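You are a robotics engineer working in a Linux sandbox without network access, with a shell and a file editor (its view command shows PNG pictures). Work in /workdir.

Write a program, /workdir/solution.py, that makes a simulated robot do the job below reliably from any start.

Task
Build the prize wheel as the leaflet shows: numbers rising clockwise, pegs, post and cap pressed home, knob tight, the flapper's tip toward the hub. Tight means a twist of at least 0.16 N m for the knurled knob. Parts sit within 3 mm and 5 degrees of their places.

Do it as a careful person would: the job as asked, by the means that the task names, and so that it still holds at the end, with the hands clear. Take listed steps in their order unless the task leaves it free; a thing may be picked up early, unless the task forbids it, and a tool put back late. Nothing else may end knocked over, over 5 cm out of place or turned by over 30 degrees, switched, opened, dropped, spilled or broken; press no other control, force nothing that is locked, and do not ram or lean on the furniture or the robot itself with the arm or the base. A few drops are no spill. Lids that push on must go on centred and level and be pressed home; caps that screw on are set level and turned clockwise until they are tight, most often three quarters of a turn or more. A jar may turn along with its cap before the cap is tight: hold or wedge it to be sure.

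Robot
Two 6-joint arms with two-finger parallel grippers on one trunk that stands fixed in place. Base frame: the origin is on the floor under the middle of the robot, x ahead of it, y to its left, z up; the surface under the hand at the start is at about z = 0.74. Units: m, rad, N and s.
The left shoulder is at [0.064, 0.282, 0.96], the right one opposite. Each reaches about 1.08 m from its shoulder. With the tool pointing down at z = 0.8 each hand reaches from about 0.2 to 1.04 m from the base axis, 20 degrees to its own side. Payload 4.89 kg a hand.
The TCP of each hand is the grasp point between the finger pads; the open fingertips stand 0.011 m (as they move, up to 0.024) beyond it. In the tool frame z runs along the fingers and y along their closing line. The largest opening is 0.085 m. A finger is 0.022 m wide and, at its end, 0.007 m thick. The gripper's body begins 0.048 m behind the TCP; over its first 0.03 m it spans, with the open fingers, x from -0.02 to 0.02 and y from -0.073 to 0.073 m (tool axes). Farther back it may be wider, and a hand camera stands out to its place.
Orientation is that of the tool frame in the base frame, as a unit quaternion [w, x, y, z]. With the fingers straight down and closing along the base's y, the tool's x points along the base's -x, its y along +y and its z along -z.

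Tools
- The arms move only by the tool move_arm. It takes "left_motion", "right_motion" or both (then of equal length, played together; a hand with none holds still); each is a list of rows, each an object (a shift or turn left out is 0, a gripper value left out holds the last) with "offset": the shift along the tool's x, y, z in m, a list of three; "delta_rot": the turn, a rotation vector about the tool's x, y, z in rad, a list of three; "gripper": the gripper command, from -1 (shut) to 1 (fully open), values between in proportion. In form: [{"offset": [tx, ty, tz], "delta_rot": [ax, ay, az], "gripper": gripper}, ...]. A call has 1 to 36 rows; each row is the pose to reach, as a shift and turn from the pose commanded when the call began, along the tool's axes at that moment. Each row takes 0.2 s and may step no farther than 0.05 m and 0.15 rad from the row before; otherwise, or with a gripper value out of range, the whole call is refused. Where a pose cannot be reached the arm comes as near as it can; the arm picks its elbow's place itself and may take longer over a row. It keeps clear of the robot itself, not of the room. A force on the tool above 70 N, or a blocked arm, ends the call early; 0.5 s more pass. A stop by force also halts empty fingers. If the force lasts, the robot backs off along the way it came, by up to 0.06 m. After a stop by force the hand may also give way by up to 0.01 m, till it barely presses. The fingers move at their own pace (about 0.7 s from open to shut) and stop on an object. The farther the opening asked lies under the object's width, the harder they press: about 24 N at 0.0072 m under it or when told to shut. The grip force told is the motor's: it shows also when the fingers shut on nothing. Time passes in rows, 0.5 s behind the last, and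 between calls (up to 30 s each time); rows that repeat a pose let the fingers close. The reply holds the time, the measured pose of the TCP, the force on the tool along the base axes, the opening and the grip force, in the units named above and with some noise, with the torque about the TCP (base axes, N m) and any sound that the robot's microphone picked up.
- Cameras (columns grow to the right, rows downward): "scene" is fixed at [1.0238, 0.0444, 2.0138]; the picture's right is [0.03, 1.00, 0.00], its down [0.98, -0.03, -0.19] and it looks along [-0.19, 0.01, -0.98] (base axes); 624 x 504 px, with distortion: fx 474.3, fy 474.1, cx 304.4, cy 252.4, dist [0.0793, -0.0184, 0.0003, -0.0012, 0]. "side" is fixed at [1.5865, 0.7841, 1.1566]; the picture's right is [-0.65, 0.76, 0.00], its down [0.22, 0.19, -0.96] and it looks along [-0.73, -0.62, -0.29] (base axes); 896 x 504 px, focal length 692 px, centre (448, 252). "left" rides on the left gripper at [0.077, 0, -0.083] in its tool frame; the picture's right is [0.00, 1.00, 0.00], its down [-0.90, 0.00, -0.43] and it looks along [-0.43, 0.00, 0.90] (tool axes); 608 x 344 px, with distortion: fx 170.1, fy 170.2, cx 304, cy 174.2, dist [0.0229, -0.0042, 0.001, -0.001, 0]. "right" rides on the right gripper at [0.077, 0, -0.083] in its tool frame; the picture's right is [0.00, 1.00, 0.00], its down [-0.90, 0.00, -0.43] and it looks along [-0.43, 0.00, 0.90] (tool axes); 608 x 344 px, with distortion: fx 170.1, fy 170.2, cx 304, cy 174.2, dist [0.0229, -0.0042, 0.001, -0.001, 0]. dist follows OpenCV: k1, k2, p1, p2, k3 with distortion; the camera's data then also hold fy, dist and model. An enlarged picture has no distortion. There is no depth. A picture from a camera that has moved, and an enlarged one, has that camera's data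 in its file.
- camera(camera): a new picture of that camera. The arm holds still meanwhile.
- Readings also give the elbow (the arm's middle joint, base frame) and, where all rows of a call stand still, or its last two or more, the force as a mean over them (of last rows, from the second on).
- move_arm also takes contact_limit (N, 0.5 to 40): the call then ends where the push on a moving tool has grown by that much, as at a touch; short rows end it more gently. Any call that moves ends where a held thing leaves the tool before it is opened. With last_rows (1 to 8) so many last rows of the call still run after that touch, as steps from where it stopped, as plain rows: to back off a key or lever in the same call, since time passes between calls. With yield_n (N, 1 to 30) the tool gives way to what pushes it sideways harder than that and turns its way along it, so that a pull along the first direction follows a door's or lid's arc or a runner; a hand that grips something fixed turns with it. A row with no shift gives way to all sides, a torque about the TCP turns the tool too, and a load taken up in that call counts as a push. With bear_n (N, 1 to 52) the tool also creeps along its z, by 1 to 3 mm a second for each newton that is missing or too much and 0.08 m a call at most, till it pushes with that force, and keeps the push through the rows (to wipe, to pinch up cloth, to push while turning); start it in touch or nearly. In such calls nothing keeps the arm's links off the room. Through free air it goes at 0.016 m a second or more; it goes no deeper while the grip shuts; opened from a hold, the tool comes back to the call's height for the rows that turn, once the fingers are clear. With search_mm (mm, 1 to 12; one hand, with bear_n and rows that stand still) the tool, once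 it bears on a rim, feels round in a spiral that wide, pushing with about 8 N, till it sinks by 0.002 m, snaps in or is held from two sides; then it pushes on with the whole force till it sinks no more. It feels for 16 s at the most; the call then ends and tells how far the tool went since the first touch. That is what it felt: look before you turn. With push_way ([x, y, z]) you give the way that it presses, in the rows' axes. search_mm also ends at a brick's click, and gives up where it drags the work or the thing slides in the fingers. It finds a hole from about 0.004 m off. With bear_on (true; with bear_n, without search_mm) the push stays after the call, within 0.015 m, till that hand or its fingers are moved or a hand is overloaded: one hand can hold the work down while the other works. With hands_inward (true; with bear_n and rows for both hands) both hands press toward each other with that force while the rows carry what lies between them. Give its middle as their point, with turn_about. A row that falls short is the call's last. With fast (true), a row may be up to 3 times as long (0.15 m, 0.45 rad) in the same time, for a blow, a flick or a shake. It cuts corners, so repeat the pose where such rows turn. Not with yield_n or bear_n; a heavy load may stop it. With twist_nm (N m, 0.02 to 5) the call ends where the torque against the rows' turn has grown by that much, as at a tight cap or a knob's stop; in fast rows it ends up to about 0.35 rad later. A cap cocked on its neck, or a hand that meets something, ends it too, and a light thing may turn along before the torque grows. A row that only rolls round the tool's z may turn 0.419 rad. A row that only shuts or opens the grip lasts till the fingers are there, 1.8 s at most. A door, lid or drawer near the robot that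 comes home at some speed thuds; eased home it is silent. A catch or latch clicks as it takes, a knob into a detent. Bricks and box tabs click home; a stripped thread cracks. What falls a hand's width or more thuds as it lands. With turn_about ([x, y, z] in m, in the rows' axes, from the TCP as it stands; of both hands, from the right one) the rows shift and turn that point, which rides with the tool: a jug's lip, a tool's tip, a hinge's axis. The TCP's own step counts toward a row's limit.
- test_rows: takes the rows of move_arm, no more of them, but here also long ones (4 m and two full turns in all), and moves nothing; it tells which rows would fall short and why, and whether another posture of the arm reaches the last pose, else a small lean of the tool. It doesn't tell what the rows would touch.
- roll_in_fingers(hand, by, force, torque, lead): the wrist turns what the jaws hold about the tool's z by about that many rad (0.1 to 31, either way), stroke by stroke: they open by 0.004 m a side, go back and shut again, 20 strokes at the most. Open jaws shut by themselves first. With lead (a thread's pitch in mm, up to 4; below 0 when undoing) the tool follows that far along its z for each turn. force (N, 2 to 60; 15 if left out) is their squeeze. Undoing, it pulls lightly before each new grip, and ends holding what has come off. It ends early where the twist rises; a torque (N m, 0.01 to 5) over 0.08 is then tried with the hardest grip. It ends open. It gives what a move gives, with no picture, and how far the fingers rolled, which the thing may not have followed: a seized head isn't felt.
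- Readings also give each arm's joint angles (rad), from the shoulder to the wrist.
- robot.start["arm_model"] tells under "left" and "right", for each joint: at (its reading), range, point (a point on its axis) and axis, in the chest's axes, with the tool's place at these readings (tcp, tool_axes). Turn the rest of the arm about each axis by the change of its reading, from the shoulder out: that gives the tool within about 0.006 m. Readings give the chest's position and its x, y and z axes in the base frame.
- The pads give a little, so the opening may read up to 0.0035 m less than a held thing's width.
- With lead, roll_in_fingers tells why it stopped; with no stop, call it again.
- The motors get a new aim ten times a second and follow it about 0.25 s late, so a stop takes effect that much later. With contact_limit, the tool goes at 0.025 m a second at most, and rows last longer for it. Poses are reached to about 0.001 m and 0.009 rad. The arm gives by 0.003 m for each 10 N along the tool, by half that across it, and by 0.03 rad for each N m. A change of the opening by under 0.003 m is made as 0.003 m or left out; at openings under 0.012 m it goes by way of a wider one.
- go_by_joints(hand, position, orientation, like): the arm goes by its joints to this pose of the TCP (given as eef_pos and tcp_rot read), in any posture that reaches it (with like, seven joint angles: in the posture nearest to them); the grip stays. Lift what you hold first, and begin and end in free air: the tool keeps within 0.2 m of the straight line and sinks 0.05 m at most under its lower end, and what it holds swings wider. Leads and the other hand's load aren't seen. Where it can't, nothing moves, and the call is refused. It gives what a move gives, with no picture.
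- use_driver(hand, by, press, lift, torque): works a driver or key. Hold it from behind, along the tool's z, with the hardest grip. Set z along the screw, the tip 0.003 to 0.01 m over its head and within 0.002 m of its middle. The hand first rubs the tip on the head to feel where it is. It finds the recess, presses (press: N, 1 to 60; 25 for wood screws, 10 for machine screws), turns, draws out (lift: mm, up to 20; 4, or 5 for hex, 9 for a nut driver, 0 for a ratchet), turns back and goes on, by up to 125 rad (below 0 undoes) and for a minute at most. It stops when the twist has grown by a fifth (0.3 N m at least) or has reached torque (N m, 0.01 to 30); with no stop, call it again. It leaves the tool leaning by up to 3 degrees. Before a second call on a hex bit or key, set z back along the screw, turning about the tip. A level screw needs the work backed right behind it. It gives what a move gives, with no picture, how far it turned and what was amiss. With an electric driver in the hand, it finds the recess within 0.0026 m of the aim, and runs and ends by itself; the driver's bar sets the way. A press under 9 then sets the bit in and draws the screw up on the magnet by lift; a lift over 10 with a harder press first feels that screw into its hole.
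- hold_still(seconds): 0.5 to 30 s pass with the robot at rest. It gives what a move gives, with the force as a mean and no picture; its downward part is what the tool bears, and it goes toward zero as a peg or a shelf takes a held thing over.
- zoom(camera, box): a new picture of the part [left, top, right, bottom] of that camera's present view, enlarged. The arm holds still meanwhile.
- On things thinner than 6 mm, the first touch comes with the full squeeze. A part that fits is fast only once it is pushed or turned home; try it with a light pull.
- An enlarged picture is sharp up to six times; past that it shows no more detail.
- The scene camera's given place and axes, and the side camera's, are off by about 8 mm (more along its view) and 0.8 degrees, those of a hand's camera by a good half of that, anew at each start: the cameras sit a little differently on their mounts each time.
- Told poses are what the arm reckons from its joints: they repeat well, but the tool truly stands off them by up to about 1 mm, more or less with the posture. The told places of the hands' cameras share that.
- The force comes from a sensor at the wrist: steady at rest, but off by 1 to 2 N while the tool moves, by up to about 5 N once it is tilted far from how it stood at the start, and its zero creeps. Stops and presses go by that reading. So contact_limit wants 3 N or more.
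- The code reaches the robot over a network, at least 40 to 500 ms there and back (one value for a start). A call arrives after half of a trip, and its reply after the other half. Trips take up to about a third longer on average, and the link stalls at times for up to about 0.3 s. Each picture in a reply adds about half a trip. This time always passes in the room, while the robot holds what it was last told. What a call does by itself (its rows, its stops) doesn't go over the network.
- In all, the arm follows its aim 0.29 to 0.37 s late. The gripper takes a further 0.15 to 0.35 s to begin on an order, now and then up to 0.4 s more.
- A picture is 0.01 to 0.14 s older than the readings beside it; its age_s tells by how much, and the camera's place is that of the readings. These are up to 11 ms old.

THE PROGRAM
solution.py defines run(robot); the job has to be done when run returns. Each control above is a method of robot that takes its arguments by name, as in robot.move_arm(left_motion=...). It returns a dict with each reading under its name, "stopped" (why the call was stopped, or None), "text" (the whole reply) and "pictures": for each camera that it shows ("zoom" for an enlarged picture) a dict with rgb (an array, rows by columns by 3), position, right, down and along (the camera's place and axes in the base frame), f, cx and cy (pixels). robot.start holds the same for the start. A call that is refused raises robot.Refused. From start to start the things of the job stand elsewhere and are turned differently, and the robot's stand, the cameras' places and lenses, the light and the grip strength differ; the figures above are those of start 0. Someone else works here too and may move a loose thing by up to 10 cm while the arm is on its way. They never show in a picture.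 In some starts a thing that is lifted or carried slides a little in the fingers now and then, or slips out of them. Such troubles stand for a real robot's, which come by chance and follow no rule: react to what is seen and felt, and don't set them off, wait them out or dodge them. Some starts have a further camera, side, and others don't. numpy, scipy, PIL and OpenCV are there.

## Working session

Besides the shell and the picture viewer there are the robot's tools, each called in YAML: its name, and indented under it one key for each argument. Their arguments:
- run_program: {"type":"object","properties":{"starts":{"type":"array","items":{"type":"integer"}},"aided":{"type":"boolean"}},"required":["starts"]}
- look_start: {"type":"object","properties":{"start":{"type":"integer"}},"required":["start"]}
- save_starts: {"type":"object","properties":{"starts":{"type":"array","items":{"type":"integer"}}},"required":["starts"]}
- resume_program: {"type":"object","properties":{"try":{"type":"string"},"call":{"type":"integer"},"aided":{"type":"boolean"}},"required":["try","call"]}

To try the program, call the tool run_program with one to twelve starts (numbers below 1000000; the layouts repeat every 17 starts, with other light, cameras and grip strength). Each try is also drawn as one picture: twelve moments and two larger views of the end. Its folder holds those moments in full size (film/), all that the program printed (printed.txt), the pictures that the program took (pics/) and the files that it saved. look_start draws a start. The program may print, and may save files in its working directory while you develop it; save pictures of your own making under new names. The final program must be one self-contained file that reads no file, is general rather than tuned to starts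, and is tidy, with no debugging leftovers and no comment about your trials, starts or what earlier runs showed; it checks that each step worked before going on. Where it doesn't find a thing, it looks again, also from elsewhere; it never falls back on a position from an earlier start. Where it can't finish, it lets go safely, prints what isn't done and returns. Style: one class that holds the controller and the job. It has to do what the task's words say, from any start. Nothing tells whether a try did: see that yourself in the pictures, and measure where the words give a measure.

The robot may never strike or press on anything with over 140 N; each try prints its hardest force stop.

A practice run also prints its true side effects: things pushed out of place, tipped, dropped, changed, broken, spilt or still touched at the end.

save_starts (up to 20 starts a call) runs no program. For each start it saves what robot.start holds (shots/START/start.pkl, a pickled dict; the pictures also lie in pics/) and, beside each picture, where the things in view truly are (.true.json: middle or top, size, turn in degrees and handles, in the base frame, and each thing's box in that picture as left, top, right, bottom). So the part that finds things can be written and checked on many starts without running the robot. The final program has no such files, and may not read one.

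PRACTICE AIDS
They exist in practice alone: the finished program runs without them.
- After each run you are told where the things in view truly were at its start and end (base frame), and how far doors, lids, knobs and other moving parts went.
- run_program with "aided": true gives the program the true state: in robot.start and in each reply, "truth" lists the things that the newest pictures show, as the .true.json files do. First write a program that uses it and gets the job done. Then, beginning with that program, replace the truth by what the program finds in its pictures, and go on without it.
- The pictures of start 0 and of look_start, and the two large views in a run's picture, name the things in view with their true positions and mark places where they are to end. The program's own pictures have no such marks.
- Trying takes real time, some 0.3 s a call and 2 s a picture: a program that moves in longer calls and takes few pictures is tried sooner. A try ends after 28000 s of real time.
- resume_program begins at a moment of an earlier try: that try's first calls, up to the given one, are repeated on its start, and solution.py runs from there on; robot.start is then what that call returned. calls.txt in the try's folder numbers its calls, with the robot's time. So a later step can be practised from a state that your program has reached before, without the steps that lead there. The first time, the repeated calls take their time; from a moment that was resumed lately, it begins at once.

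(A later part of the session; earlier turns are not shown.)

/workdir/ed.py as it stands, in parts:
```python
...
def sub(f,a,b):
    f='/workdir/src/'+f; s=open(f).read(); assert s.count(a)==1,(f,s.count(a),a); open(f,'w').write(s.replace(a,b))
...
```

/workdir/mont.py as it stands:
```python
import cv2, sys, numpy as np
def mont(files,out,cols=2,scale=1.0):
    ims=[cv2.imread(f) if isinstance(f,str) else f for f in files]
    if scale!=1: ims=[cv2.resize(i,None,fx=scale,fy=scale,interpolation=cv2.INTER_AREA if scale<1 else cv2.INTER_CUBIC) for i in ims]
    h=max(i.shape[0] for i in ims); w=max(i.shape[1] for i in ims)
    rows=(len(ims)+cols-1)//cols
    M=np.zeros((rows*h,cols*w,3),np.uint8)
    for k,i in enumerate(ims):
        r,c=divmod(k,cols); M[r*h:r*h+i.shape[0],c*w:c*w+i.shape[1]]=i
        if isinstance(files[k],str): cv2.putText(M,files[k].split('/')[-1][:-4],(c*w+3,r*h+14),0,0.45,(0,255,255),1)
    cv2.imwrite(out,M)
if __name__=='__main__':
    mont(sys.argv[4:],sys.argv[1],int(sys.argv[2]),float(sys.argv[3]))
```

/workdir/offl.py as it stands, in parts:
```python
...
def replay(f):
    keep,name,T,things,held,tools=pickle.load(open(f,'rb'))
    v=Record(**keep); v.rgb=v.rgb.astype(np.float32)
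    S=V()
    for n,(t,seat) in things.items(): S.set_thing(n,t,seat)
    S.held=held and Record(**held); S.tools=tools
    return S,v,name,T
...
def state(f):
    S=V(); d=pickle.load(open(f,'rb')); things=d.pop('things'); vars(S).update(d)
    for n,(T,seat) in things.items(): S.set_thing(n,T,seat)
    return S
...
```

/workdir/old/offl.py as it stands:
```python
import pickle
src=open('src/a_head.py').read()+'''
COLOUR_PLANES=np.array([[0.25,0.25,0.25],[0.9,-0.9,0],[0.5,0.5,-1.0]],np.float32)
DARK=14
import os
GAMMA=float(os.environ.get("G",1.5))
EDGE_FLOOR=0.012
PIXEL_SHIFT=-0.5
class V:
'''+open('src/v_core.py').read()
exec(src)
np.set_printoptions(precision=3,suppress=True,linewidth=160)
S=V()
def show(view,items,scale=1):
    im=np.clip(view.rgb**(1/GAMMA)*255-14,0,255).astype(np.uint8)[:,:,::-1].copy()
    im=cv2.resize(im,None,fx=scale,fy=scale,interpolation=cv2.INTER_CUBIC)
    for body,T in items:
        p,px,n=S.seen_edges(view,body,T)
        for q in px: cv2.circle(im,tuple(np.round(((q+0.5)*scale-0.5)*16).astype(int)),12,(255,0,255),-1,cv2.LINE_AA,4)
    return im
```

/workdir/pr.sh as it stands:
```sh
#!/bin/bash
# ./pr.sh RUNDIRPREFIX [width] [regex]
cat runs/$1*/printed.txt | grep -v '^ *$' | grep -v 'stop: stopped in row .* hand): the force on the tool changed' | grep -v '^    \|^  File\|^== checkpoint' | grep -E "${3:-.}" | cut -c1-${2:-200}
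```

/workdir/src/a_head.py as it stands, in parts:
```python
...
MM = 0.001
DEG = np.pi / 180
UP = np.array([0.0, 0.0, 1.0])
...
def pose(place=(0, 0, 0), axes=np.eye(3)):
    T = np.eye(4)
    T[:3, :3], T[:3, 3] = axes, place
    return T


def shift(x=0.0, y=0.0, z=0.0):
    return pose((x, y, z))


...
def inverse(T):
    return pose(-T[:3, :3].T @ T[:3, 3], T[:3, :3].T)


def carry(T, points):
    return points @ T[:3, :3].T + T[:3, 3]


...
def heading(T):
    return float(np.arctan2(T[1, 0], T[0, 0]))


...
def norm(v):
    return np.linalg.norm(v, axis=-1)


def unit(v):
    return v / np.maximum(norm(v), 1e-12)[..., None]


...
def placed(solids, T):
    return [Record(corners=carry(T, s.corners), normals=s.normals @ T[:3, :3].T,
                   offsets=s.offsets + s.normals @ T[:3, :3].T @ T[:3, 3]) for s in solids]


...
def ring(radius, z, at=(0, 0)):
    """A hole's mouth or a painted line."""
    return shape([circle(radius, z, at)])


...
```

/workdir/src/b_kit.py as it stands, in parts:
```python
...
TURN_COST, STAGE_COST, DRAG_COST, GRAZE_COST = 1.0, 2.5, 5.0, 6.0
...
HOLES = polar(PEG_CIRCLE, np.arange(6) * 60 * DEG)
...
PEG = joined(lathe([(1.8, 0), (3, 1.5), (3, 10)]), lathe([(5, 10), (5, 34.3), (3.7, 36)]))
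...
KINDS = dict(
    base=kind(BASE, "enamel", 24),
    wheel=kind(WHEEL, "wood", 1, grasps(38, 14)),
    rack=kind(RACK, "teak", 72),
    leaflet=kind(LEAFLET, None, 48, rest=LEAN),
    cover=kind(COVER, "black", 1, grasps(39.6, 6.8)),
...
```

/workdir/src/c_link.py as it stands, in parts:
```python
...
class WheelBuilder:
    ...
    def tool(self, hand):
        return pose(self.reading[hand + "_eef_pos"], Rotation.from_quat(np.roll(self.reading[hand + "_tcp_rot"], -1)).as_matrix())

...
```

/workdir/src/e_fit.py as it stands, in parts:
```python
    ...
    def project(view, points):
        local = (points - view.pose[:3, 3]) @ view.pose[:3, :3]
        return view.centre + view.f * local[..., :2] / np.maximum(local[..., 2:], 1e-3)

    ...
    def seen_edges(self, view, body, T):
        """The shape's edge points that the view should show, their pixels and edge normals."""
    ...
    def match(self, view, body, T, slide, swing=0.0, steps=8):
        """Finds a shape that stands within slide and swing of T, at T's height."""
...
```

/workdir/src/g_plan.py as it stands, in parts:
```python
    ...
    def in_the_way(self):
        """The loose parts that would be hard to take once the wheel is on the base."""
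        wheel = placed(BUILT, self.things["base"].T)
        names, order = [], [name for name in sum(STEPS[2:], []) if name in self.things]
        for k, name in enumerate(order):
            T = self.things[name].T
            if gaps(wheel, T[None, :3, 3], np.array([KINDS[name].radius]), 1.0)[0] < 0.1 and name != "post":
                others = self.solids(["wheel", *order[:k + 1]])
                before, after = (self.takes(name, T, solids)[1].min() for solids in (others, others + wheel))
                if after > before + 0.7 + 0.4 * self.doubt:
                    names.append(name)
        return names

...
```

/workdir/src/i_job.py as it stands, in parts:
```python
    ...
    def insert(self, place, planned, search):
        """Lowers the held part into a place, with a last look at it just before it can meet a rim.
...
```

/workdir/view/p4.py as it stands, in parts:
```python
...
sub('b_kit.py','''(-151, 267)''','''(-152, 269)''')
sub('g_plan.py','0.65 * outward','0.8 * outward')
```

```bash
cd /workdir; ls runs/029_start60* | head -30; ls runs/029_start60*/state* ; python3 t_plan.py 9; ./pr.sh 029_start60 170 | sed -n '/plan peg 2 right  tilt 45 w10 cost 0.5/,/plan peg 4/p'
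```

```text
calls.txt
film
film.png
pics
printed.txt
solution.py
state0001.pkl
state0060.pkl
state0083.pkl
state0098.pkl
state0123.pkl
state0139.pkl
state0156.pkl
state0171.pkl
state0181.pkl
state0197.pkl
state0207.pkl
state0223.pkl
state0238.pkl
state0255.pkl
state0298.pkl
state0314.pkl
state0340.pkl
state0371.pkl
state0387.pkl
state0398.pkl
state0407.pkl
state0423.pkl
state0438.pkl
state0450.pkl
runs/029_start60/state0001.pkl
runs/029_start60/state0060.pkl
runs/029_start60/state0083.pkl
runs/029_start60/state0098.pkl
runs/029_start60/state0123.pkl
runs/029_start60/state0139.pkl
runs/029_start60/state0156.pkl
runs/029_start60/state0171.pkl
runs/029_start60/state0181.pkl
runs/029_start60/state0197.pkl
runs/029_start60/state0207.pkl
runs/029_start60/state0223.pkl
runs/029_start60/state0238.pkl
runs/029_start60/state0255.pkl
runs/029_start60/state0298.pkl
runs/029_start60/state0314.pkl
runs/029_start60/state0340.pkl
runs/029_start60/state0371.pkl
runs/029_start60/state0387.pkl
runs/029_start60/state0398.pkl
runs/029_start60/state0407.pkl
runs/029_start60/state0423.pkl
runs/029_start60/state0438.pkl
runs/029_start60/state0450.pkl
runs/029_start60/state0462.pkl
runs/029_start60/state0474.pkl
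runs/029_start60/state0486.pkl
runs/029_start60/state0498.pkl
runs/029_start60/state0510.pkl
runs/029_start60/state0522.pkl
runs/029_start60/state0534.pkl
9 4s seg4:L-35/1.9T-120 seg5:L-24/1.6T-30 peg1:R+0/3.0>(0.77,0.06) peg4:R+15~/4.8>(0.52,0.23) NONE-peg 3(1.01,-0.14)
[255 405s] plan peg 2 right  tilt 45 w10 cost 0.5 turn 0 
[258 412s] locate peg 2 0.9942 (661.9 -435.7 4.9 h-112.3 t90.0) v054
[260 415s] at grasp [-0.2  -0.16  0.01 -3.78  4.01 -5.73] [ 0.5 -0.2 -0.5]
[261 416s] grip 0.0099 0.01 [ 0.9 -0.1 -0.3]
[264 423s] locate wheel 0.8334 (841.4 -141.0 32.2 h-33.2 t0.0) v055
[266 425s] load peg 2 0.4908 (848.1 -32.7 50.7 h-48.6 t1.7) v056 [ 0.79  0.22  1.29 -0.43 -0.53 19.93]
[267 427s] down peg 2 5.085 [-0.1  2.1  2. ] [ 0.16  0.82  5.05 -1.77 -0.08 -2.27]
[270 430s] locate wheel 0.8879 (841.6 -141.7 32.2 h-34.3 t0.0) v057
[271 430s] inspect peg 2 0.3925 (848.3 -34.5 42.7 h-34.3 t1.5) v058 [ -0.21  -2.39   8.45 -26.17  -3.45   0.  ]
[273 434s] locate wheel 0.9569 (841.4 -140.4 32.0 h-34.2 t0.0) v059
[274 434s] inspect peg 2 0.2759 (850.3 -33.0 33.9 h-34.1 t1.9) v060 [ 1.77 -0.87 -0.06 28.78 15.97 -0.  ]
Setback: the peg 2 isn't in its seat.
[277 439s] work wheel 0.8754 (841.0 -140.5 32.0 h-34.2 t0.0)
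[278 439s] locate leaflet 0.9814 (612.0 -121.4 -0.1 h0.3 t61.0) v061
[288 439s] seek ['peg 6'] left
[298 439s] plan peg 4 right  tilt 45 w10 cost 0.7 turn 0 
```

```bash
cd /workdir; cat > view/h1.py <<'EOF'
import sys; sys.path.insert(0,'/workdir')
from offl import *
for f in ['state0098','state0423']:
    S=state(f'runs/029_start60/{f}.pkl')
    print(f)
    for n,t in S.things.items():
        print('  ',n,t.T[:3,3].round(3),round(heading(t.T@inverse(KINDS[n].rest))/DEG),t.seat is not None)
    print(S.table)
EOF
python3 view/h1.py; ls runs/029_start60/film; python3 mont.py /tmp/m.png 2 1 runs/029_start60/v056*.jpg runs/029_start60/v058*.jpg runs/029_start60/v060*.jpg runs/029_start60/v059*.jpg
```

```text
state0098
   base [ 0.84 -0.14  0.74] 90 False
   leaflet [ 0.612 -0.121  0.74 ] 0 False
   wheel [ 0.923 -0.498  0.74 ] 0 False
   rack [ 0.676 -0.199  0.74 ] 91 False
   cover [ 0.67  -0.577  0.74 ] 0 False
   segment 1 [0.824 0.111 0.74 ] -178 False
   segment 2 [0.665 0.289 0.74 ] -105 False
   segment 3 [0.843 0.32  0.74 ] -3 False
   segment 4 [1.038 0.221 0.74 ] -98 False
   segment 5 [0.964 0.072 0.74 ] 98 False
   segment 6 [0.932 0.2   0.74 ] 16 False
   post [ 0.675 -0.086  0.755] 91 False
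   bearing [ 0.84  -0.14   0.762] 90 True
   knob [0.694 0.018 0.74 ] 0 False
   flapper [0.73  0.153 0.74 ] 140 False
   cap [0.649 0.101 0.74 ] 0 False
   peg 1 [ 1.009 -0.137  0.745] 46 False
   peg 2 [ 0.665 -0.438  0.745] -112 False
   peg 3 [ 0.598 -0.449  0.745] -93 False
   peg 4 [ 0.635 -0.253  0.745] 42 False
   peg 5 [ 0.747 -0.254  0.745] -113 False
   peg 6 [ 0.669 -0.391  0.745] 85 False
[[ 0.31  -0.732]
 [ 1.25   0.474]]
state0423
   base [ 0.84 -0.14  0.74] 90 False
   leaflet [ 0.612 -0.121  0.74 ] 0 False
   wheel [ 0.839 -0.141  0.772] 19 True
   segment 1 [ 0.888 -0.086  0.784] 49 True
   segment 2 [ 0.911 -0.155  0.784] -11 True
   segment 3 [ 0.863 -0.21   0.784] -71 True
   segment 4 [ 0.791 -0.196  0.784] -131 True
   segment 5 [ 0.768 -0.126  0.784] 169 True
   segment 6 [ 0.816 -0.072  0.784] 109 True
   bearing [ 0.84  -0.14   0.762] 90 True
   peg 3 [ 0.921 -0.213  0.774] 19 True
   peg 4 [ 0.736 -0.176  0.774] 19 True
   peg 6 [ 0.758 -0.068  0.774] 19 True
   rack [ 0.675 -0.202  0.74 ] 91 False
   cover [ 0.67  -0.577  0.74 ] 0 False
   post [ 0.675 -0.086  0.755] 91 False
   knob [0.694 0.018 0.74 ] 0 False
   flapper [0.73  0.153 0.74 ] 140 False
   cap [0.649 0.101 0.74 ] 0 False
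   peg 1 [ 1.009 -0.137  0.745] 46 False
   peg 2 [ 0.943 -0.106  0.774] 19 True
   peg 5 [ 0.861 -0.034  0.774] 19 True
[[ 0.31  -0.732]
 [ 1.25   0.474]]
00_0s.png
01_51s.png
02_84s.png
03_136s.png
04_193s.png
05_277s.png
06_345s.png
07_468s.png
08_619s.png
09_672s.png
10_685s.png
11_700s.png
```

View /tmp/m.png

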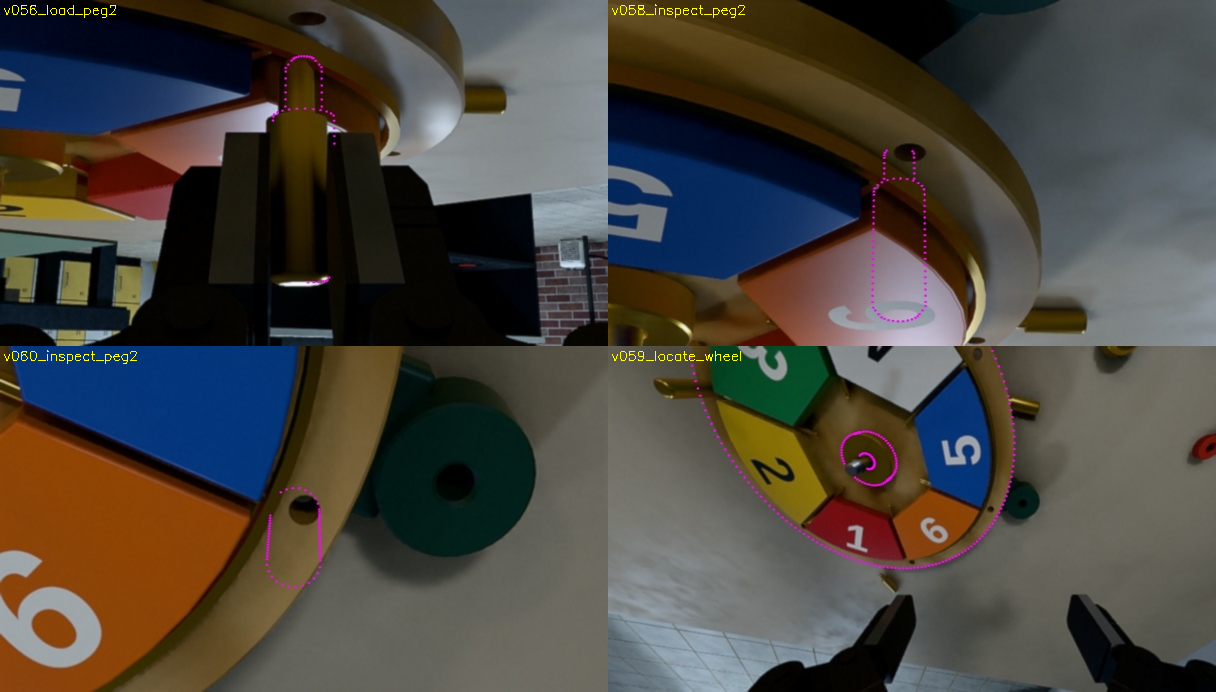

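View /workdir/runs/029_start60/film.png

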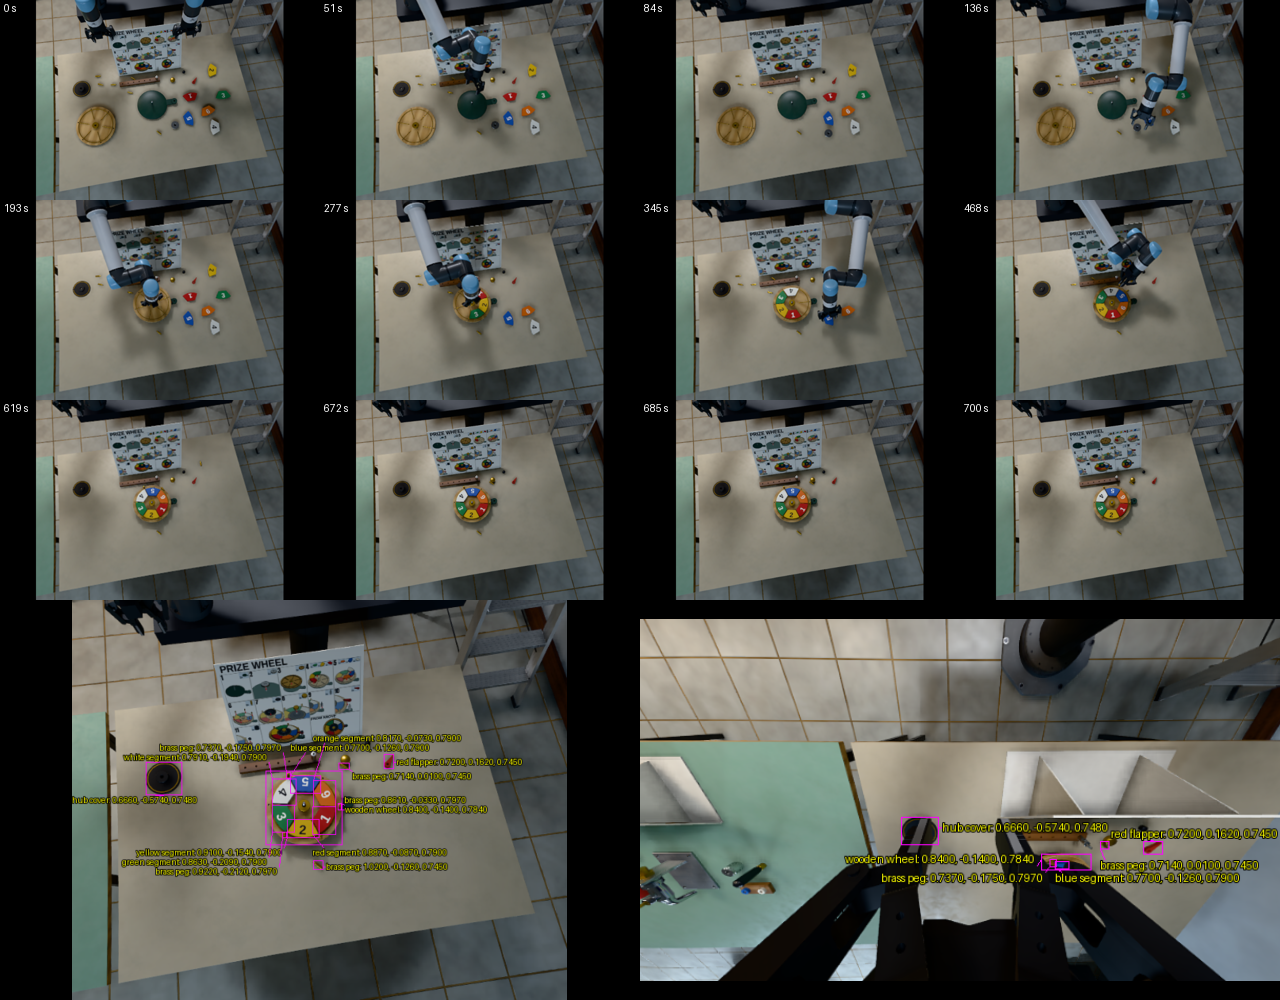

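```bash
cd /workdir; cat ed.py; python3 - <<'EOF'
from ed import *
sub('g_plan.py',"if after > before + 0.7 + 0.4 * self.doubt:","if after > min(before + 0.7 + 0.4 * self.doubt, DRAG_COST + GRAZE_COST):")
EOF
python3 t_plan.py; ./pr.sh 029_start60 170 | sed -n '/plan peg 4 right/,/no hand/p'
```

```text
import re
def sub(f,a,b):
    f='/workdir/src/'+f; s=open(f).read(); assert s.count(a)==1,(f,s.count(a),a); open(f,'w').write(s.replace(a,b))
def swap(f,name,new):
    f='/workdir/src/'+f; s=open(f).read()
    m=re.search(r'    def %s\(.*?(?=\n    def |\n    @static|\n    # ---|\n\ndef |\Z)'%name,s,re.S); assert m,name
    open(f,'w').write(s[:m.start()]+new.lstrip('\n')+('\n' if m.end()==len(s) else '')+s[m.end():])
0 5s EARLY peg2:L+0/2.5>(0.64,0.27) EARLY peg3:R+0/2.5>(0.56,0.17) peg5:R+0/2.8>(0.54,0.26) peg1:L+0/3.8>(0.62,0.46)
1 8s peg1:R+0/2.6>(0.59,0.23) peg4:L+0/2.7>(0.40,-0.05) peg5:L+0/2.7>(0.31,-0.10) peg6:R+0/2.8>(0.29,0.12)
2 8s EARLY peg4:R+0/2.5>(0.61,-0.55) peg6:R+25/1.9 peg2:L+0/2.6>(0.61,0.30) peg5:R+0/2.7>(0.61,0.15) peg3:L+0/3.8>(0.61,0.15) peg1:R+20/2.7>(0.59,-0.59)
3 5s peg2:L-15~/3.9>(0.57,0.36) peg3:L+15~/4.2>(0.53,0.22)
4 7s EARLY peg5:L+35/2.8>(0.61,0.24) peg4:R+0/2.8>(0.55,-0.46) peg3:R+0/3.7>(0.61,0.09) peg2:R+35/3.0>(0.60,-0.58)
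5 6s EARLY peg2:R-15/2.6>(0.66,-0.26) EARLY peg4:R+0/2.5>(0.58,-0.28) EARLY peg6:L-20/2.6>(0.62,-0.21) peg1:R+0/2.9>(0.56,0.24) peg5:R-15/3.8>(0.60,0.29)
6 4s seg5:L-12/1.5T60 seg6:LDRAG(-0.14,-0.02)/6.1 peg4:L+25/3.0T-30 peg1:R+20/2.9>(0.59,-0.62)
7 3s EARLY peg3:L-38~/4.0>(0.65,0.19) EARLY peg6:R+0/2.5>(0.63,0.14) seg2:LDRAG(-0.14,-0.02)/6.1 seg6:LDRAG(-0.14,0.03)/6.3 peg5:L+35/1.5T60
8 3s seg6:L-24/1.7T90 peg1:L+25/2.5T-60 peg5:R-45/3.5>(0.66,-0.46)
9 5s EARLY peg3:RDRAG(-0.05,-0.05)/7.4 EARLY peg3:R-20/2.6>(0.72,-0.46) seg4:L-35/1.9T-120 seg5:L-24/1.6T-30 peg5:R+35/1.8T-30 peg1:R+0/2.8>(0.56,-0.46) peg4:R+15~/4.8>(0.52,0.23)
10 8s peg6:L+25/1.7 peg5:L+0/2.7>(0.63,0.42) peg1:R+0/2.8>(0.67,-0.36) peg2:L-40/3.1>(0.68,0.22) peg4:R+15~/4.8>(0.63,0.19)
11 7s EARLY knob:R-38~/5.6>(0.68,-0.64) EARLY flar:LDRAG(-0.03,0.03)/5.4 seg3:LDRAG(-0.09,0.10)/6.1 seg5:L-12/1.6T150 peg3:R+0/2.8>(0.50,-0.59) peg4:R+0/3.8>(0.64,0.21) peg2:R-20/2.9>(0.56,-0.64)
12 4s EARLY peg1:R-15/2.6>(0.55,0.11) EARLY peg6:R+0/2.5>(0.52,0.16) peg4:R+25/2.7T60 peg2:L+0/2.7>(0.66,0.41)
13 3s EARLY peg5:R+0/2.5>(0.56,0.09) EARLY peg6:R+0/2.5>(0.54,0.15) peg1:L+35/1.6T60
14 4s EARLY peg5:R-35/2.8>(0.67,-0.32) seg6:L-24/1.7T-30 peg2:R+20/2.8>(0.61,0.17) peg1:R+25/3.2T-120
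15 4s seg3:L-45/1.9 seg5:LDRAG(-0.13,0.04)/6.2 seg6:LDRAG(-0.14,-0.03)/6.8 peg3:R+35/1.9T60 peg5:L+0/2.6>(0.60,0.27)
16 5s EARLY seg6:R-12/2.8>(0.70,-0.64) EARLY peg2:L+0/2.5>(0.66,0.28) EARLY peg6:R+0/2.5>(0.62,0.03) peg5:R+25/1.9T60 peg1:R+0/2.7>(0.56,0.09)
[298 439s] plan peg 4 right  tilt 45 w10 cost 0.7 turn 0 
[301 458s] locate peg 4 0.9896 (745.8 -251.7 4.9 h68.0 t90.0) v062
[303 460s] at grasp [-0.11  0.27  0.28 -0.82 -1.21 -2.24] [ 0.3 -0.4 -0.1]
[304 462s] grip 0.0099 0.01 [ 0.4 -0.5  1.2]
[307 468s] locate wheel 0.9529 (841.3 -140.6 32.3 h-34.1 t0.0) v063
[309 470s] load peg 4 0.7759 (750.5 -79.4 51.5 h-64.0 t1.9) v064 [ 0.6  -0.35  0.15  0.25  0.19 -6.22]
[310 472s] down peg 4 2.991 [ 1.  -0.8  2. ] [-0.07  0.44  2.92 -4.01  1.08  2.55]
[313 474s] locate wheel 0.9392 (841.7 -140.5 32.5 h-33.5 t0.0) v065
[314 474s] inspect peg 4 0.8375 (751.5 -80.9 38.7 h-33.5 t0.4) v066 [ 1.35 -0.07  4.2   5.47 -4.29 -0.  ]
[314 474s] plan peg 6 left  tilt 35 w10 cost 0.4 turn 0 
[317 484s] locate peg 6 0.974 (766.6 -53.3 4.9 h-81.1 t90.0) v067
[319 487s] at grasp [ 0.56  0.14 -0.06 -3.24  2.67 -4.35] [ 0.3  0.9 -0.2]
[320 488s] grip 0.0095 0.01 [0.4 1.3 0.2]
[324 496s] locate wheel 0.822 (839.5 -139.7 32.2 h-34.7 t0.0) v068
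[326 499s] load peg 6 0.6914 (847.9 -31.0 52.1 h-49.5 t1.9) v069 [ 0.63 -0.16  0.34  0.07  0.04 -2.28]
[327 500s] down peg 6 8.687 [-0.4 -0.1 -0.2] [ 0.12  0.69  8.59 -1.28 -5.61  0.42]
[330 503s] locate wheel 0.8723 (839.3 -140.6 32.1 h-37.5 t0.0) v070
[332 506s] load peg 6 0.5816 (853.1 -32.2 51.7 h-52.6 t1.7) v071 [-0.18 -0.09 -0.07 -0.03  0.31  4.91]
[333 508s] down peg 6 -2.474 [ 0.2 -0.5  1.9] [ -0.5    0.74  -2.59   1.33 -10.59   3.63]
[336 510s] locate wheel 0.8285 (839.5 -140.6 31.9 h-38.3 t0.0) v072
[337 510s] inspect peg 6 0.5843 (854.3 -33.7 40.6 h-38.3 t0.5) v073 [ 0.1  -1.67  6.74 -5.1   6.27  0.  ]
[339 513s] locate wheel 0.9093 (839.6 -140.8 31.5 h-38.6 t0.0) v074
[340 513s] inspect peg 6 0.6781 (857.7 -33.8 42.7 h-38.5 t2.9) v075 [  2.03   0.16   9.27 -34.81 -37.39  -0.  ]
[340 513s] plan peg 5 right  tilt 45 w10 cost 1.0 turn 0 
[343 523s] locate peg 5 1 (666.0 -390.5 4.9 h85.1 t90.0) v076
[343 523s] locate rack 0 (675.6 -198.9 -0.0 h90.7 t0.0) v077
[345 525s] at grasp [ 0.33  0.35  0.82  3.91  0.89 -1.15] [ 0.4 -0.2  0.4]
[346 527s] grip 0.0099 0.01 [ 0.5 -0.5  0.2]
[349 533s] locate wheel 0.8974 (839.8 -139.5 31.8 h-37.9 t0.0) v078
[351 535s] load peg 5 0.9492 (925.5 -206.5 53.4 h97.1 t1.7) v079 [-0.45  0.18 -0.2   0.09 -0.17 -9.13]
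Setback: the peg 5 has slid too far in the fingers.
[355 544s] laid peg 5 -0.8606
[360 551s] work wheel 0.8512 (841.1 -140.4 31.8 h-37.9 t0.0)
[361 551s] locate leaflet 0.984 (612.0 -121.5 -0.1 h0.4 t61.0) v080
[371 551s] plan peg 2 right  tilt 45 w10 cost 1.6 turn 0 
[373 561s] locate peg 2 0.9893 (570.9 -445.5 4.9 h-30.1 t90.0) v081
[375 564s] at grasp [ 0.9   0.07  0.8   0.14 -3.66 -0.21] [-0.2 -0.6  0.2]
[376 565s] grip 0.0099 0.01 [-0.3 -0.9  0. ]
[380 573s] locate wheel 0.8853 (839.8 -139.9 31.9 h-37.9 t0.0) v082
[382 575s] load peg 2 0.9332 (925.9 -207.4 52.0 h96.9 t2.0) v083 [-0.06  0.09 -0.02 -0.18  0.15  7.88]
[383 577s] down peg 2 5.65 [-0.9  0.1 -1. ] [ 0.34  0.37  5.7  -1.24 -6.51  3.46]
[386 580s] locate wheel 0.9017 (839.6 -139.7 32.0 h-37.3 t0.0) v084
[387 580s] inspect peg 2 0.8983 (926.6 -206.1 39.1 h-37.3 t1.1) v085 [ 0.02 -0.16  5.09 -3.65 18.53 -0.  ]
[387 580s] plan peg 5 right rough tilt 15 w10 cost 4.8 turn 0 [0.59 0.23]
[389 585s] locate peg 5 0.5857 (632.5 -251.0 5.0 h44.2 t90.0) v086
[389 585s] locate rack 0.8605 (675.5 -202.4 0.0 h90.7 t0.0) v087
[391 588s] at grasp [-0.1   0.07 -0.32  0.85  2.47 -4.75] [0.3 0.1 0. ]
[392 590s] grip 0.0099 0.01 [-2.3  0.6  2.5]
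[396 598s] laid peg 5 0.1799
[398 601s] plan peg 5 left  tilt 45 w10 cost 1.3 turn 60 
[400 604s] locate wheel 0.9358 (840.2 -139.8 31.8 h-37.7 t0.0) v088
[402 607s] at grasp [ 0.62 -0.16  0.02  5.88 -1.18 -2.01] [-0.1  0.7  0.8]
[404 612s] turned [0.7 0.8 0.5] [-0.19, 0.02, 0.02]
[407 614s] locate wheel 0.8859 (840.5 -140.1 31.6 h18.9 t0.0) v089
[407 614s] plan peg 5 left  tilt 45 w10 cost 0.2 turn 0 
[410 622s] locate peg 5 0.8825 (588.4 225.9 4.8 h-0.3 t90.0) v090
[412 625s] at grasp [ 0.28  0.   -0.21  3.24 -3.21 -2.12] [-0.2 -0.1  0.2]
[413 626s] grip 0.0099 0.01 [-0.5 -0.4  0.5]
[416 632s] locate wheel 0.8951 (839.4 -140.9 31.5 h18.7 t0.0) v091
[418 634s] load peg 5 0.9094 (860.2 -33.6 50.1 h-56.4 t1.9) v092 [ 0.8  -0.    0.19 -0.14 -0.3   8.02]
[419 636s] down peg 5 3.969 [0.1 0.  1.9] [-0.   -0.05  3.8  -4.97 -7.28 -0.03]
[422 638s] locate wheel 0.9037 (839.5 -140.9 31.5 h18.5 t0.0) v093
[423 638s] inspect peg 5 0.8754 (861.3 -33.7 38.4 h18.5 t0.6) v094 [ 0.03 -0.03  4.86  8.09  5.77  0.  ]
Setback: no hand can take the peg 1.
```

```bash
cd /workdir; python3 mont.py /tmp/m.png 2 1 runs/029_start60/v069*.jpg runs/029_start60/v071*.jpg runs/029_start60/v072*.jpg runs/029_start60/v073*.jpg runs/029_start60/v074*.jpg runs/029_start60/v075*.jpg
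```

```text
(no output)
```

View /tmp/m.png

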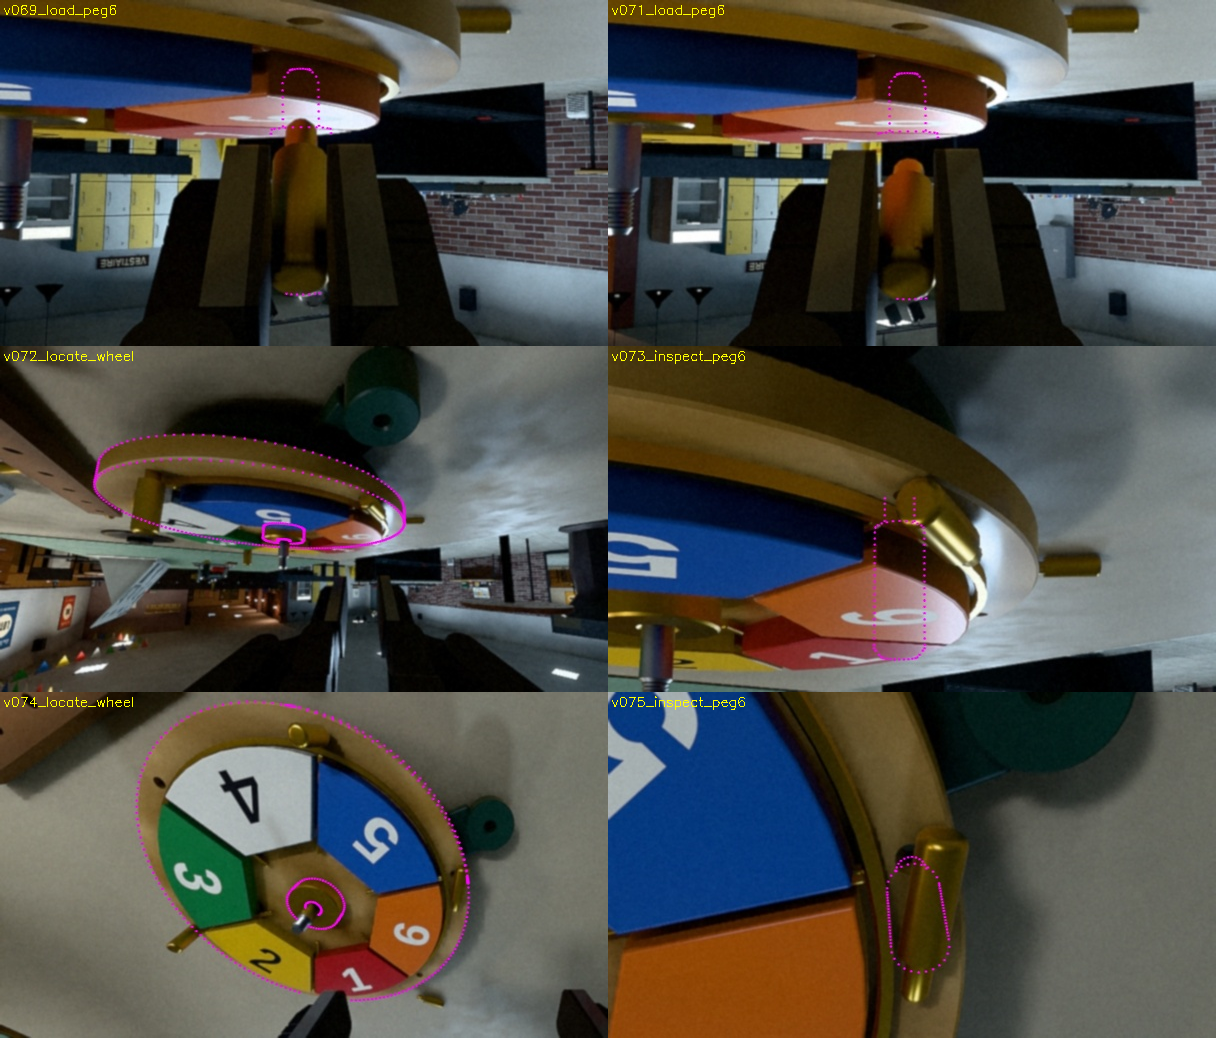

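```bash
cd /workdir; cat > view/h2.py <<'EOF'
import glob,re
for d in sorted(glob.glob('/workdir/runs/*')):
    try: L=open(d+'/printed.txt').read().splitlines()
    except: continue
    n=0; out=[]; t0=0
    for l in L:
        m=re.match(r'\[(\d+) (\d+)s\] (\w+) (.*)',l)
        if not m: continue
        if m[3]=='grip': n+=1; t0=int(m[2])
        if m[3]=='DROP': out.append('#%d %s +%ds'%(n,m[4].split('(')[0],int(m[2])-t0))
    if n>=15 or out: print(d.split('/')[-1],n,out)
EOF
python3 view/h2.py
```

```text
015_start0 14 ['#11 peg 3  +3s']
018_start17 16 ['#8 segment 5  +4s', '#12 peg 3  +4s']
018_start19 15 []
019_start17 24 ['#9 segment 6  +1s', '#18 peg 1  +4s', '#22 cover  +3s']
019_start18 22 ['#3 segment 1  +3s', '#9 segment 6  +4s']
019_start19 25 ['#13 peg 3  +4s']
019_start20 18 []
020_start24 10 ['#9 peg 4  +2s']
027_start25 21 []
027_start27 27 ['#7 segment 5  +1s', '#10 peg 3  +1s']
027_start28 24 []
028_start29 22 []
028_start30 24 ['#7 segment 3  +2s', '#14 peg 6  +2s']
028_start43 19 ['#2 peg 1  +1s']
028_start45 30 ['#5 segment 1  +3s', '#11 segment 6  +4s', '#13 peg 6  +2s', '#18 peg 2  +6s']
029_start31 22 []
029_start32 20 []
029_start33 27 ['#11 segment 6  +2s', '#12 segment 6  +1s', '#19 peg 2  +4s', '#21 peg 2  +5s']
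029_start60 17 ['#1 bearing  +4s']
```

```bash
cd /workdir; cat > view/h3.py <<'EOF'
import glob,re,numpy as np
loads=[];ins=[];downs=[]
for d in sorted(glob.glob('/workdir/runs/02[2-9]*')):
    try: L=open(d+'/printed.txt').read().splitlines()
    except: continue
    for l in L:
        m=re.match(r'\[(\d+) (\d+)s\] (load|inspect) peg \d ([\d.]+) \(.*\) (v\d+) \[(.*)\]',l)
        if m: (loads if m[3]=='load' else ins).append((float(m[4]),d.split('/')[-1],m[5],np.array(m[6].split(),float)))
        m=re.match(r'\[(\d+) (\d+)s\] down peg \d ([-\d.]+)',l)
        if m: downs.append(float(m[3]))
print(len(loads),np.percentile([l[0] for l in loads],[1,5,10,25,50]))
for l in sorted(loads,key=lambda l:l[0])[:14]: print(l)
print(len(ins),np.percentile([l[0] for l in ins],[1,5,10,25,50]))
for l in sorted(ins,key=lambda l:l[0])[:25]: print(l)
print(np.sort(downs).round(1))
EOF
python3 view/h3.py; ./pr.sh 029_start60 170 | sed -n '/plan peg 3 right/,/plan peg 2 right/p'
```

```text
67 [0.550728 0.76225  0.79472  0.8433   0.8997  ]
(0.4908, '029_start60', 'v056', array([ 0.79,  0.22,  1.29, -0.43, -0.53, 19.93]))
(0.5816, '029_start60', 'v071', array([-0.18, -0.09, -0.07, -0.03,  0.31,  4.91]))
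(0.6914, '029_start60', 'v069', array([ 0.63, -0.16,  0.34,  0.07,  0.04, -2.28]))
(0.7564, '029_start32', 'v085', array([ 0.56,  0.14,  0.77, -0.11, -0.3 ,  6.59]))
(0.7759, '029_start60', 'v064', array([ 0.6 , -0.35,  0.15,  0.25,  0.19, -6.22]))
(0.7789, '029_start32', 'v066', array([ 0.74,  0.46,  0.46, -0.02, -0.42, -8.18]))
(0.7823, '029_start33', 'v093', array([ 5.900e-01,  3.500e-01,  4.000e-02,  6.200e-01,  1.300e-01,
       -4.189e+01]))
(0.803, '029_start31', 'v073', array([-0.04,  0.56,  0.88, -0.2 , -0.75, 13.89]))
(0.8078, '029_start33', 'v053', array([  0.41,  -0.13,   0.22,   0.34,  -0.45, -16.88]))
(0.8081, '028_start45', 'v068', array([  0.43,  -0.8 ,   0.5 ,   0.27,  -0.25, -13.86]))
(0.8162, '027_start28', 'v079', array([ 0.53, -0.12,  0.18,  0.08, -0.48, -1.82]))
(0.8188, '029_start31', 'v080', array([ 1.18,  0.73,  0.04, -0.72, -0.66, 25.66]))
(0.8193, '029_start60', 'v051', array([ 0.71, -0.35,  0.39,  0.14,  0.08, -0.2 ]))
(0.8204, '027_start25', 'v043', array([ 0.76,  0.09, -0.05, -0.17, -0.16,  8.15]))
181 [0.54594 0.7419  0.8056  0.8612  0.9176 ]
(0.2759, '029_start60', 'v060', array([ 1.77, -0.87, -0.06, 28.78, 15.97, -0.  ]))
(0.3925, '029_start60', 'v058', array([ -0.21,  -2.39,   8.45, -26.17,  -3.45,   0.  ]))
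(0.5843, '029_start60', 'v073', array([ 0.1 , -1.67,  6.74, -5.1 ,  6.27,  0.  ]))
(0.6431, '028_start30', 'v101', array([ 2.25, -0.9 ,  3.9 , -5.52, 15.9 , -0.  ]))
(0.6565, '027_start25', 'v088', array([ -0.84,  -0.59,   0.37, -30.35,  14.94,  -0.  ]))
(0.6756, '029_start32', 'v111', array([ -1.72,   1.46,   8.53, -42.36, -36.32,   0.  ]))
(0.6781, '029_start60', 'v075', array([  2.03,   0.16,   9.27, -34.81, -37.39,  -0.  ]))
(0.702, '028_start29', 'v076', array([  0.59,   0.64,   5.44, -35.5 ,  -2.19,  -0.  ]))
(0.7197, '029_start32', 'v091', array([ 2.23, -0.81,  9.13, 17.07, 23.92, -0.  ]))
(0.7419, '027_start27', 'v101', array([ 1.49,  0.  ,  1.95, -7.54, -3.38,  0.  ]))
(0.769, '027_start25', 'v072', array([  0.14,   0.49,   4.13, -35.83,  -2.48,  -0.  ]))
(0.7851, '029_start33', 'v099', array([ 0.25, -0.25,  0.48, 17.62, 12.62, -0.  ]))
(0.7959, '027_start28', 'v111', array([  1.31,   0.18,  -1.01,  20.19, -14.6 ,   0.  ]))
(0.7995, '027_start27', 'v085', array([ -2.1 ,   1.78,  -0.78, -19.62,  44.48,  -0.  ]))
(0.8019, '027_start25', 'v092', array([-0.06,  0.39,  0.07,  0.96, -6.55,  0.  ]))
(0.8028, '029_start33', 'v060', array([-0.5 ,  0.18,  4.23,  5.5 ,  2.85, -0.  ]))
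(0.804, '029_start32', 'v087', array([ 1.18,  1.3 ,  5.86, -0.03, -0.24, -0.  ]))
(0.8043, '027_start27', 'v087', array([-1.37,  0.61, -1.64, -4.26, 22.97, -0.  ]))
(0.8056, '029_start60', 'v053', array([-0.73, -1.17,  6.08, 27.18,  5.58, -0.  ]))
(0.8065, '029_start32', 'v089', array([ 0.99, -1.  ,  1.45, -7.05, 25.06,  0.  ]))
(0.8139, '027_start28', 'v081', array([-0.41, -0.17,  4.  , 14.17, 11.69, -0.  ]))
(0.8145, '029_start33', 'v097', array([-0.74,  0.3 ,  3.8 , 24.32, -1.45, -0.  ]))
(0.8163, '028_start29', 'v106', array([  1.26,  -1.79,  -0.77, -36.99,  -8.26,  -0.  ]))
(0.8188, '027_start25', 'v076', array([-0.13,  1.25, -0.56, 20.21,  9.03,  0.  ]))
(0.8218, '027_start25', 'v096', array([ -0.23,   0.41,   1.02,   4.31, -14.55,  -0.  ]))
[-2.5  1.8  1.8  2.   2.3  2.3  2.3  2.4  2.4  2.4  2.4  2.4  2.5  2.5
  2.6  2.6  2.6  2.7  2.7  2.7  2.7  2.8  2.8  2.8  2.8  2.8  2.9  2.9
  2.9  2.9  2.9  2.9  3.   3.   3.1  3.1  3.1  3.1  3.2  3.2  3.2  3.2
  3.3  3.3  3.3  3.3  3.3  3.4  3.5  3.5  3.5  3.8  3.8  3.9  3.9  4.
  4.   4.   4.1  4.3  4.5  4.7  5.1  5.6  5.6  8.7]
[238 377s] plan peg 3 right  tilt 45 w10 cost 0.4 turn 0 
[241 387s] locate peg 3 0.9995 (595.0 -445.6 4.8 h-94.3 t90.0) v049
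[243 390s] at grasp [-0.02 -0.    0.43 -5.85 -3.32 -2.2 ] [0.5 0.4 0. ]
[244 391s] grip 0.0099 0.01 [0.6 0.5 0.2]
[248 399s] locate wheel 0.8547 (841.0 -138.5 31.7 h-33.4 t0.0) v050
[250 401s] load peg 3 0.8193 (834.5 -248.6 51.4 h56.0 t1.9) v051 [ 0.71 -0.35  0.39  0.14  0.08 -0.2 ]
[251 402s] down peg 3 2.66 [-0.2 -0.4  1.5] [ 0.37  0.75  2.54  1.27 -8.14  6.02]
[254 405s] locate wheel 0.8717 (840.6 -138.3 31.9 h-32.4 t0.0) v052
[255 405s] inspect peg 3 0.8056 (834.7 -248.2 40.0 h-32.4 t1.6) v053 [-0.73 -1.17  6.08 27.18  5.58 -0.  ]
[255 405s] plan peg 2 right  tilt 45 w10 cost 0.5 turn 0 
```

```bash
cd /workdir; cat > view/h4.py <<'EOF'
import sys; sys.path.insert(0,'/workdir')
from offl import *
ims=[]
for f in sorted(glob.glob('runs/02[7-9]*/v*_load_peg*.pkl')):
    S,v,name,T=replay(f)
    W=S.things['wheel'].T
    holes=carry(W,np.c_[HOLES,np.full(6,12)]*MM); k=norm(holes-T[:3,3]).argmin()
    H=shift(*holes[k]); body=ring(3.1,0)
    v.screens=placed(PEG.solids,T)
    p=S.project(v,holes[k]); n=len(S.seen_edges(v,body,H)[0])
    F,sup=S.match(v,body,H,2.5*MM)
    d=(F-H)[:3,3]; tool=S.tools[S.held.hand]
    y=tool[:3,1]; x=np.cross(y,UP)
    ray=unit(holes[k]-v.pose[:3,3])
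    print(f[5:16],f.split('/')[-1][:4],p.round(),n,'%.2f'%sup,'lat %.2f depth %.2f'%(d@y/MM,d@x/MM),'elev %.0f'%(np.arcsin(-ray[2])/DEG))
EOF
python3 view/h4.py
```

```text
027_start25 v043 [303.  21.] 24 1.00 lat 0.04 depth -0.38 elev 18
027_start25 v048 [308.  20.] 24 1.00 lat 0.44 depth -0.36 elev 21
027_start25 v053 [309.  23.] 24 1.00 lat -0.50 depth -1.49 elev 18
027_start25 v058 [302.  26.] 0 0.00 lat 0.00 depth 0.00 elev -1
027_start25 v064 [300.  25.] 24 0.86 lat -0.03 depth -0.01 elev 21
027_start25 v070 [305.  23.] 24 1.00 lat 0.14 depth -0.13 elev 20
027_start27 v046 [303.  25.] 24 1.00 lat 0.37 depth -2.05 elev 12
027_start27 v053 [307.  26.] 24 1.00 lat -0.23 depth -1.25 elev 18
027_start27 v060 [307.  26.] 24 1.00 lat -0.00 depth -1.29 elev 18
027_start27 v066 [305.  28.] 24 1.00 lat 0.19 depth -0.23 elev 20
027_start27 v075 [304.  28.] 24 1.00 lat 0.01 depth -0.99 elev 18
027_start27 v081 [307.  29.] 24 1.00 lat -0.12 depth -0.70 elev 21
027_start28 v054 [299.  18.] 24 1.00 lat -0.34 depth 0.42 elev 19
027_start28 v060 [304.  18.] 24 0.90 lat -0.25 depth -0.29 elev 18
027_start28 v065 [300.  28.] 24 1.00 lat 3.12 depth -2.85 elev 1
027_start28 v071 [298.  20.] 24 1.00 lat -0.41 depth -0.35 elev 19
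027_start28 v079 [300.  27.] 24 1.00 lat 0.02 depth -0.33 elev 19
027_start28 v085 [298.  19.] 24 1.00 lat -0.46 depth -0.69 elev 19
028_start29 v051 [306.  26.] 24 1.00 lat 0.15 depth -1.37 elev 18
028_start29 v056 [310.  18.] 24 1.00 lat -0.02 depth -0.82 elev 21
028_start29 v061 [301.  23.] 24 0.83 lat 0.70 depth -3.34 elev 9
028_start29 v067 [304.  23.] 24 0.96 lat -3.16 depth 1.99 elev 3
028_start29 v074 [307.  31.] 0 0.00 lat 0.00 depth 0.00 elev -1
028_start29 v081 [309.  21.] 24 0.95 lat 0.03 depth 0.13 elev 21
028_start30 v052 [300.  24.] 24 1.00 lat 0.13 depth -0.43 elev 19
028_start30 v057 [309.  26.] 24 1.00 lat 0.06 depth -0.80 elev 19
028_start30 v064 [312.  20.] 24 1.00 lat -0.09 depth -0.79 elev 22
028_start30 v069 [303.  21.] 24 1.00 lat 1.62 depth 2.77 elev 3
028_start30 v077 [299.  19.] 24 1.00 lat -0.14 depth -0.44 elev 22
028_start30 v083 [303.  24.] 24 1.00 lat -0.06 depth -0.14 elev 19
028_start43 v056 [307.  22.] 24 1.00 lat -0.36 depth -0.31 elev 19
028_start43 v061 [309.  20.] 24 1.00 lat -0.08 depth -0.40 elev 19
028_start43 v066 [303.  22.] 24 1.00 lat 0.03 depth -0.44 elev 20
028_start43 v072 [306.  19.] 24 0.99 lat -0.35 depth -0.72 elev 20
028_start43 v081 [301.  26.] 24 1.00 lat 0.13 depth -0.44 elev 20
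028_start45 v057 [306.  22.] 24 1.00 lat -0.18 depth -1.04 elev 19
028_start45 v063 [309.  23.] 24 1.00 lat 0.18 depth -1.02 elev 20
028_start45 v068 [310.  25.] 24 1.00 lat -2.03 depth 2.53 elev 1
028_start45 v077 [300.  18.] 24 0.99 lat -0.33 depth -1.38 elev 20
028_start45 v085 [306.  24.] 24 1.00 lat -0.52 depth -0.62 elev 20
028_start45 v091 [305.  15.] 24 1.00 lat 0.04 depth -0.51 elev 20
029_start31 v050 [300.  23.] 24 1.00 lat -0.22 depth -0.77 elev 18
029_start31 v055 [306.  25.] 24 1.00 lat 0.26 depth -0.73 elev 18
029_start31 v060 [302.  25.] 24 1.00 lat -0.26 depth -1.47 elev 18
029_start31 v066 [311.  21.] 24 0.91 lat 0.12 depth -0.65 elev 18
029_start31 v073 [311.  26.] 0 0.00 lat 0.00 depth 0.00 elev -2
029_start31 v080 [304.  26.] 24 1.00 lat -0.20 depth -0.71 elev 18
029_start32 v051 [307.  23.] 24 1.00 lat -0.43 depth 0.74 elev 11
029_start32 v056 [308.  25.] 24 0.99 lat -0.25 depth -0.54 elev 19
029_start32 v061 [307.  25.] 24 1.00 lat 0.04 depth -1.87 elev 19
029_start32 v066 [309.  25.] 24 0.92 lat 0.22 depth -0.70 elev 20
029_start32 v073 [307.  28.] 24 0.52 lat 1.78 depth 1.56 elev 10
029_start32 v085 [296.  25.] 24 0.72 lat -0.41 depth 2.46 elev 11
029_start33 v053 [308.  28.] 24 1.00 lat 0.11 depth -0.31 elev 20
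029_start33 v058 [313.  26.] 24 1.00 lat -0.24 depth -0.91 elev 20
029_start33 v065 [300.  23.] 24 1.00 lat -0.15 depth -0.59 elev 18
029_start33 v071 [303.  21.] 24 0.95 lat 0.08 depth -0.12 elev 20
029_start33 v079 [301.  23.] 0 0.00 lat 0.00 depth 0.00 elev -1
029_start33 v093 [316.  22.] 24 1.00 lat 0.01 depth 0.06 elev 20
029_start60 v051 [307.  21.] 24 1.00 lat 0.37 depth -1.02 elev 21
029_start60 v056 [306.  21.] 24 1.00 lat 0.13 depth -1.52 elev 21
029_start60 v064 [297.  21.] 24 1.00 lat 0.17 depth -1.37 elev 21
029_start60 v069 [304.  24.] 24 1.00 lat 0.03 depth -2.71 elev 12
029_start60 v071 [302.  30.] 24 1.00 lat 0.03 depth -3.32 elev 11
029_start60 v079 [297.  15.] 24 0.95 lat 0.45 depth -0.47 elev 21
029_start60 v083 [302.  22.] 24 0.95 lat 0.12 depth -0.61 elev 21
029_start60 v092 [302.  28.] 24 1.00 lat -0.07 depth -0.12 elev 20
```

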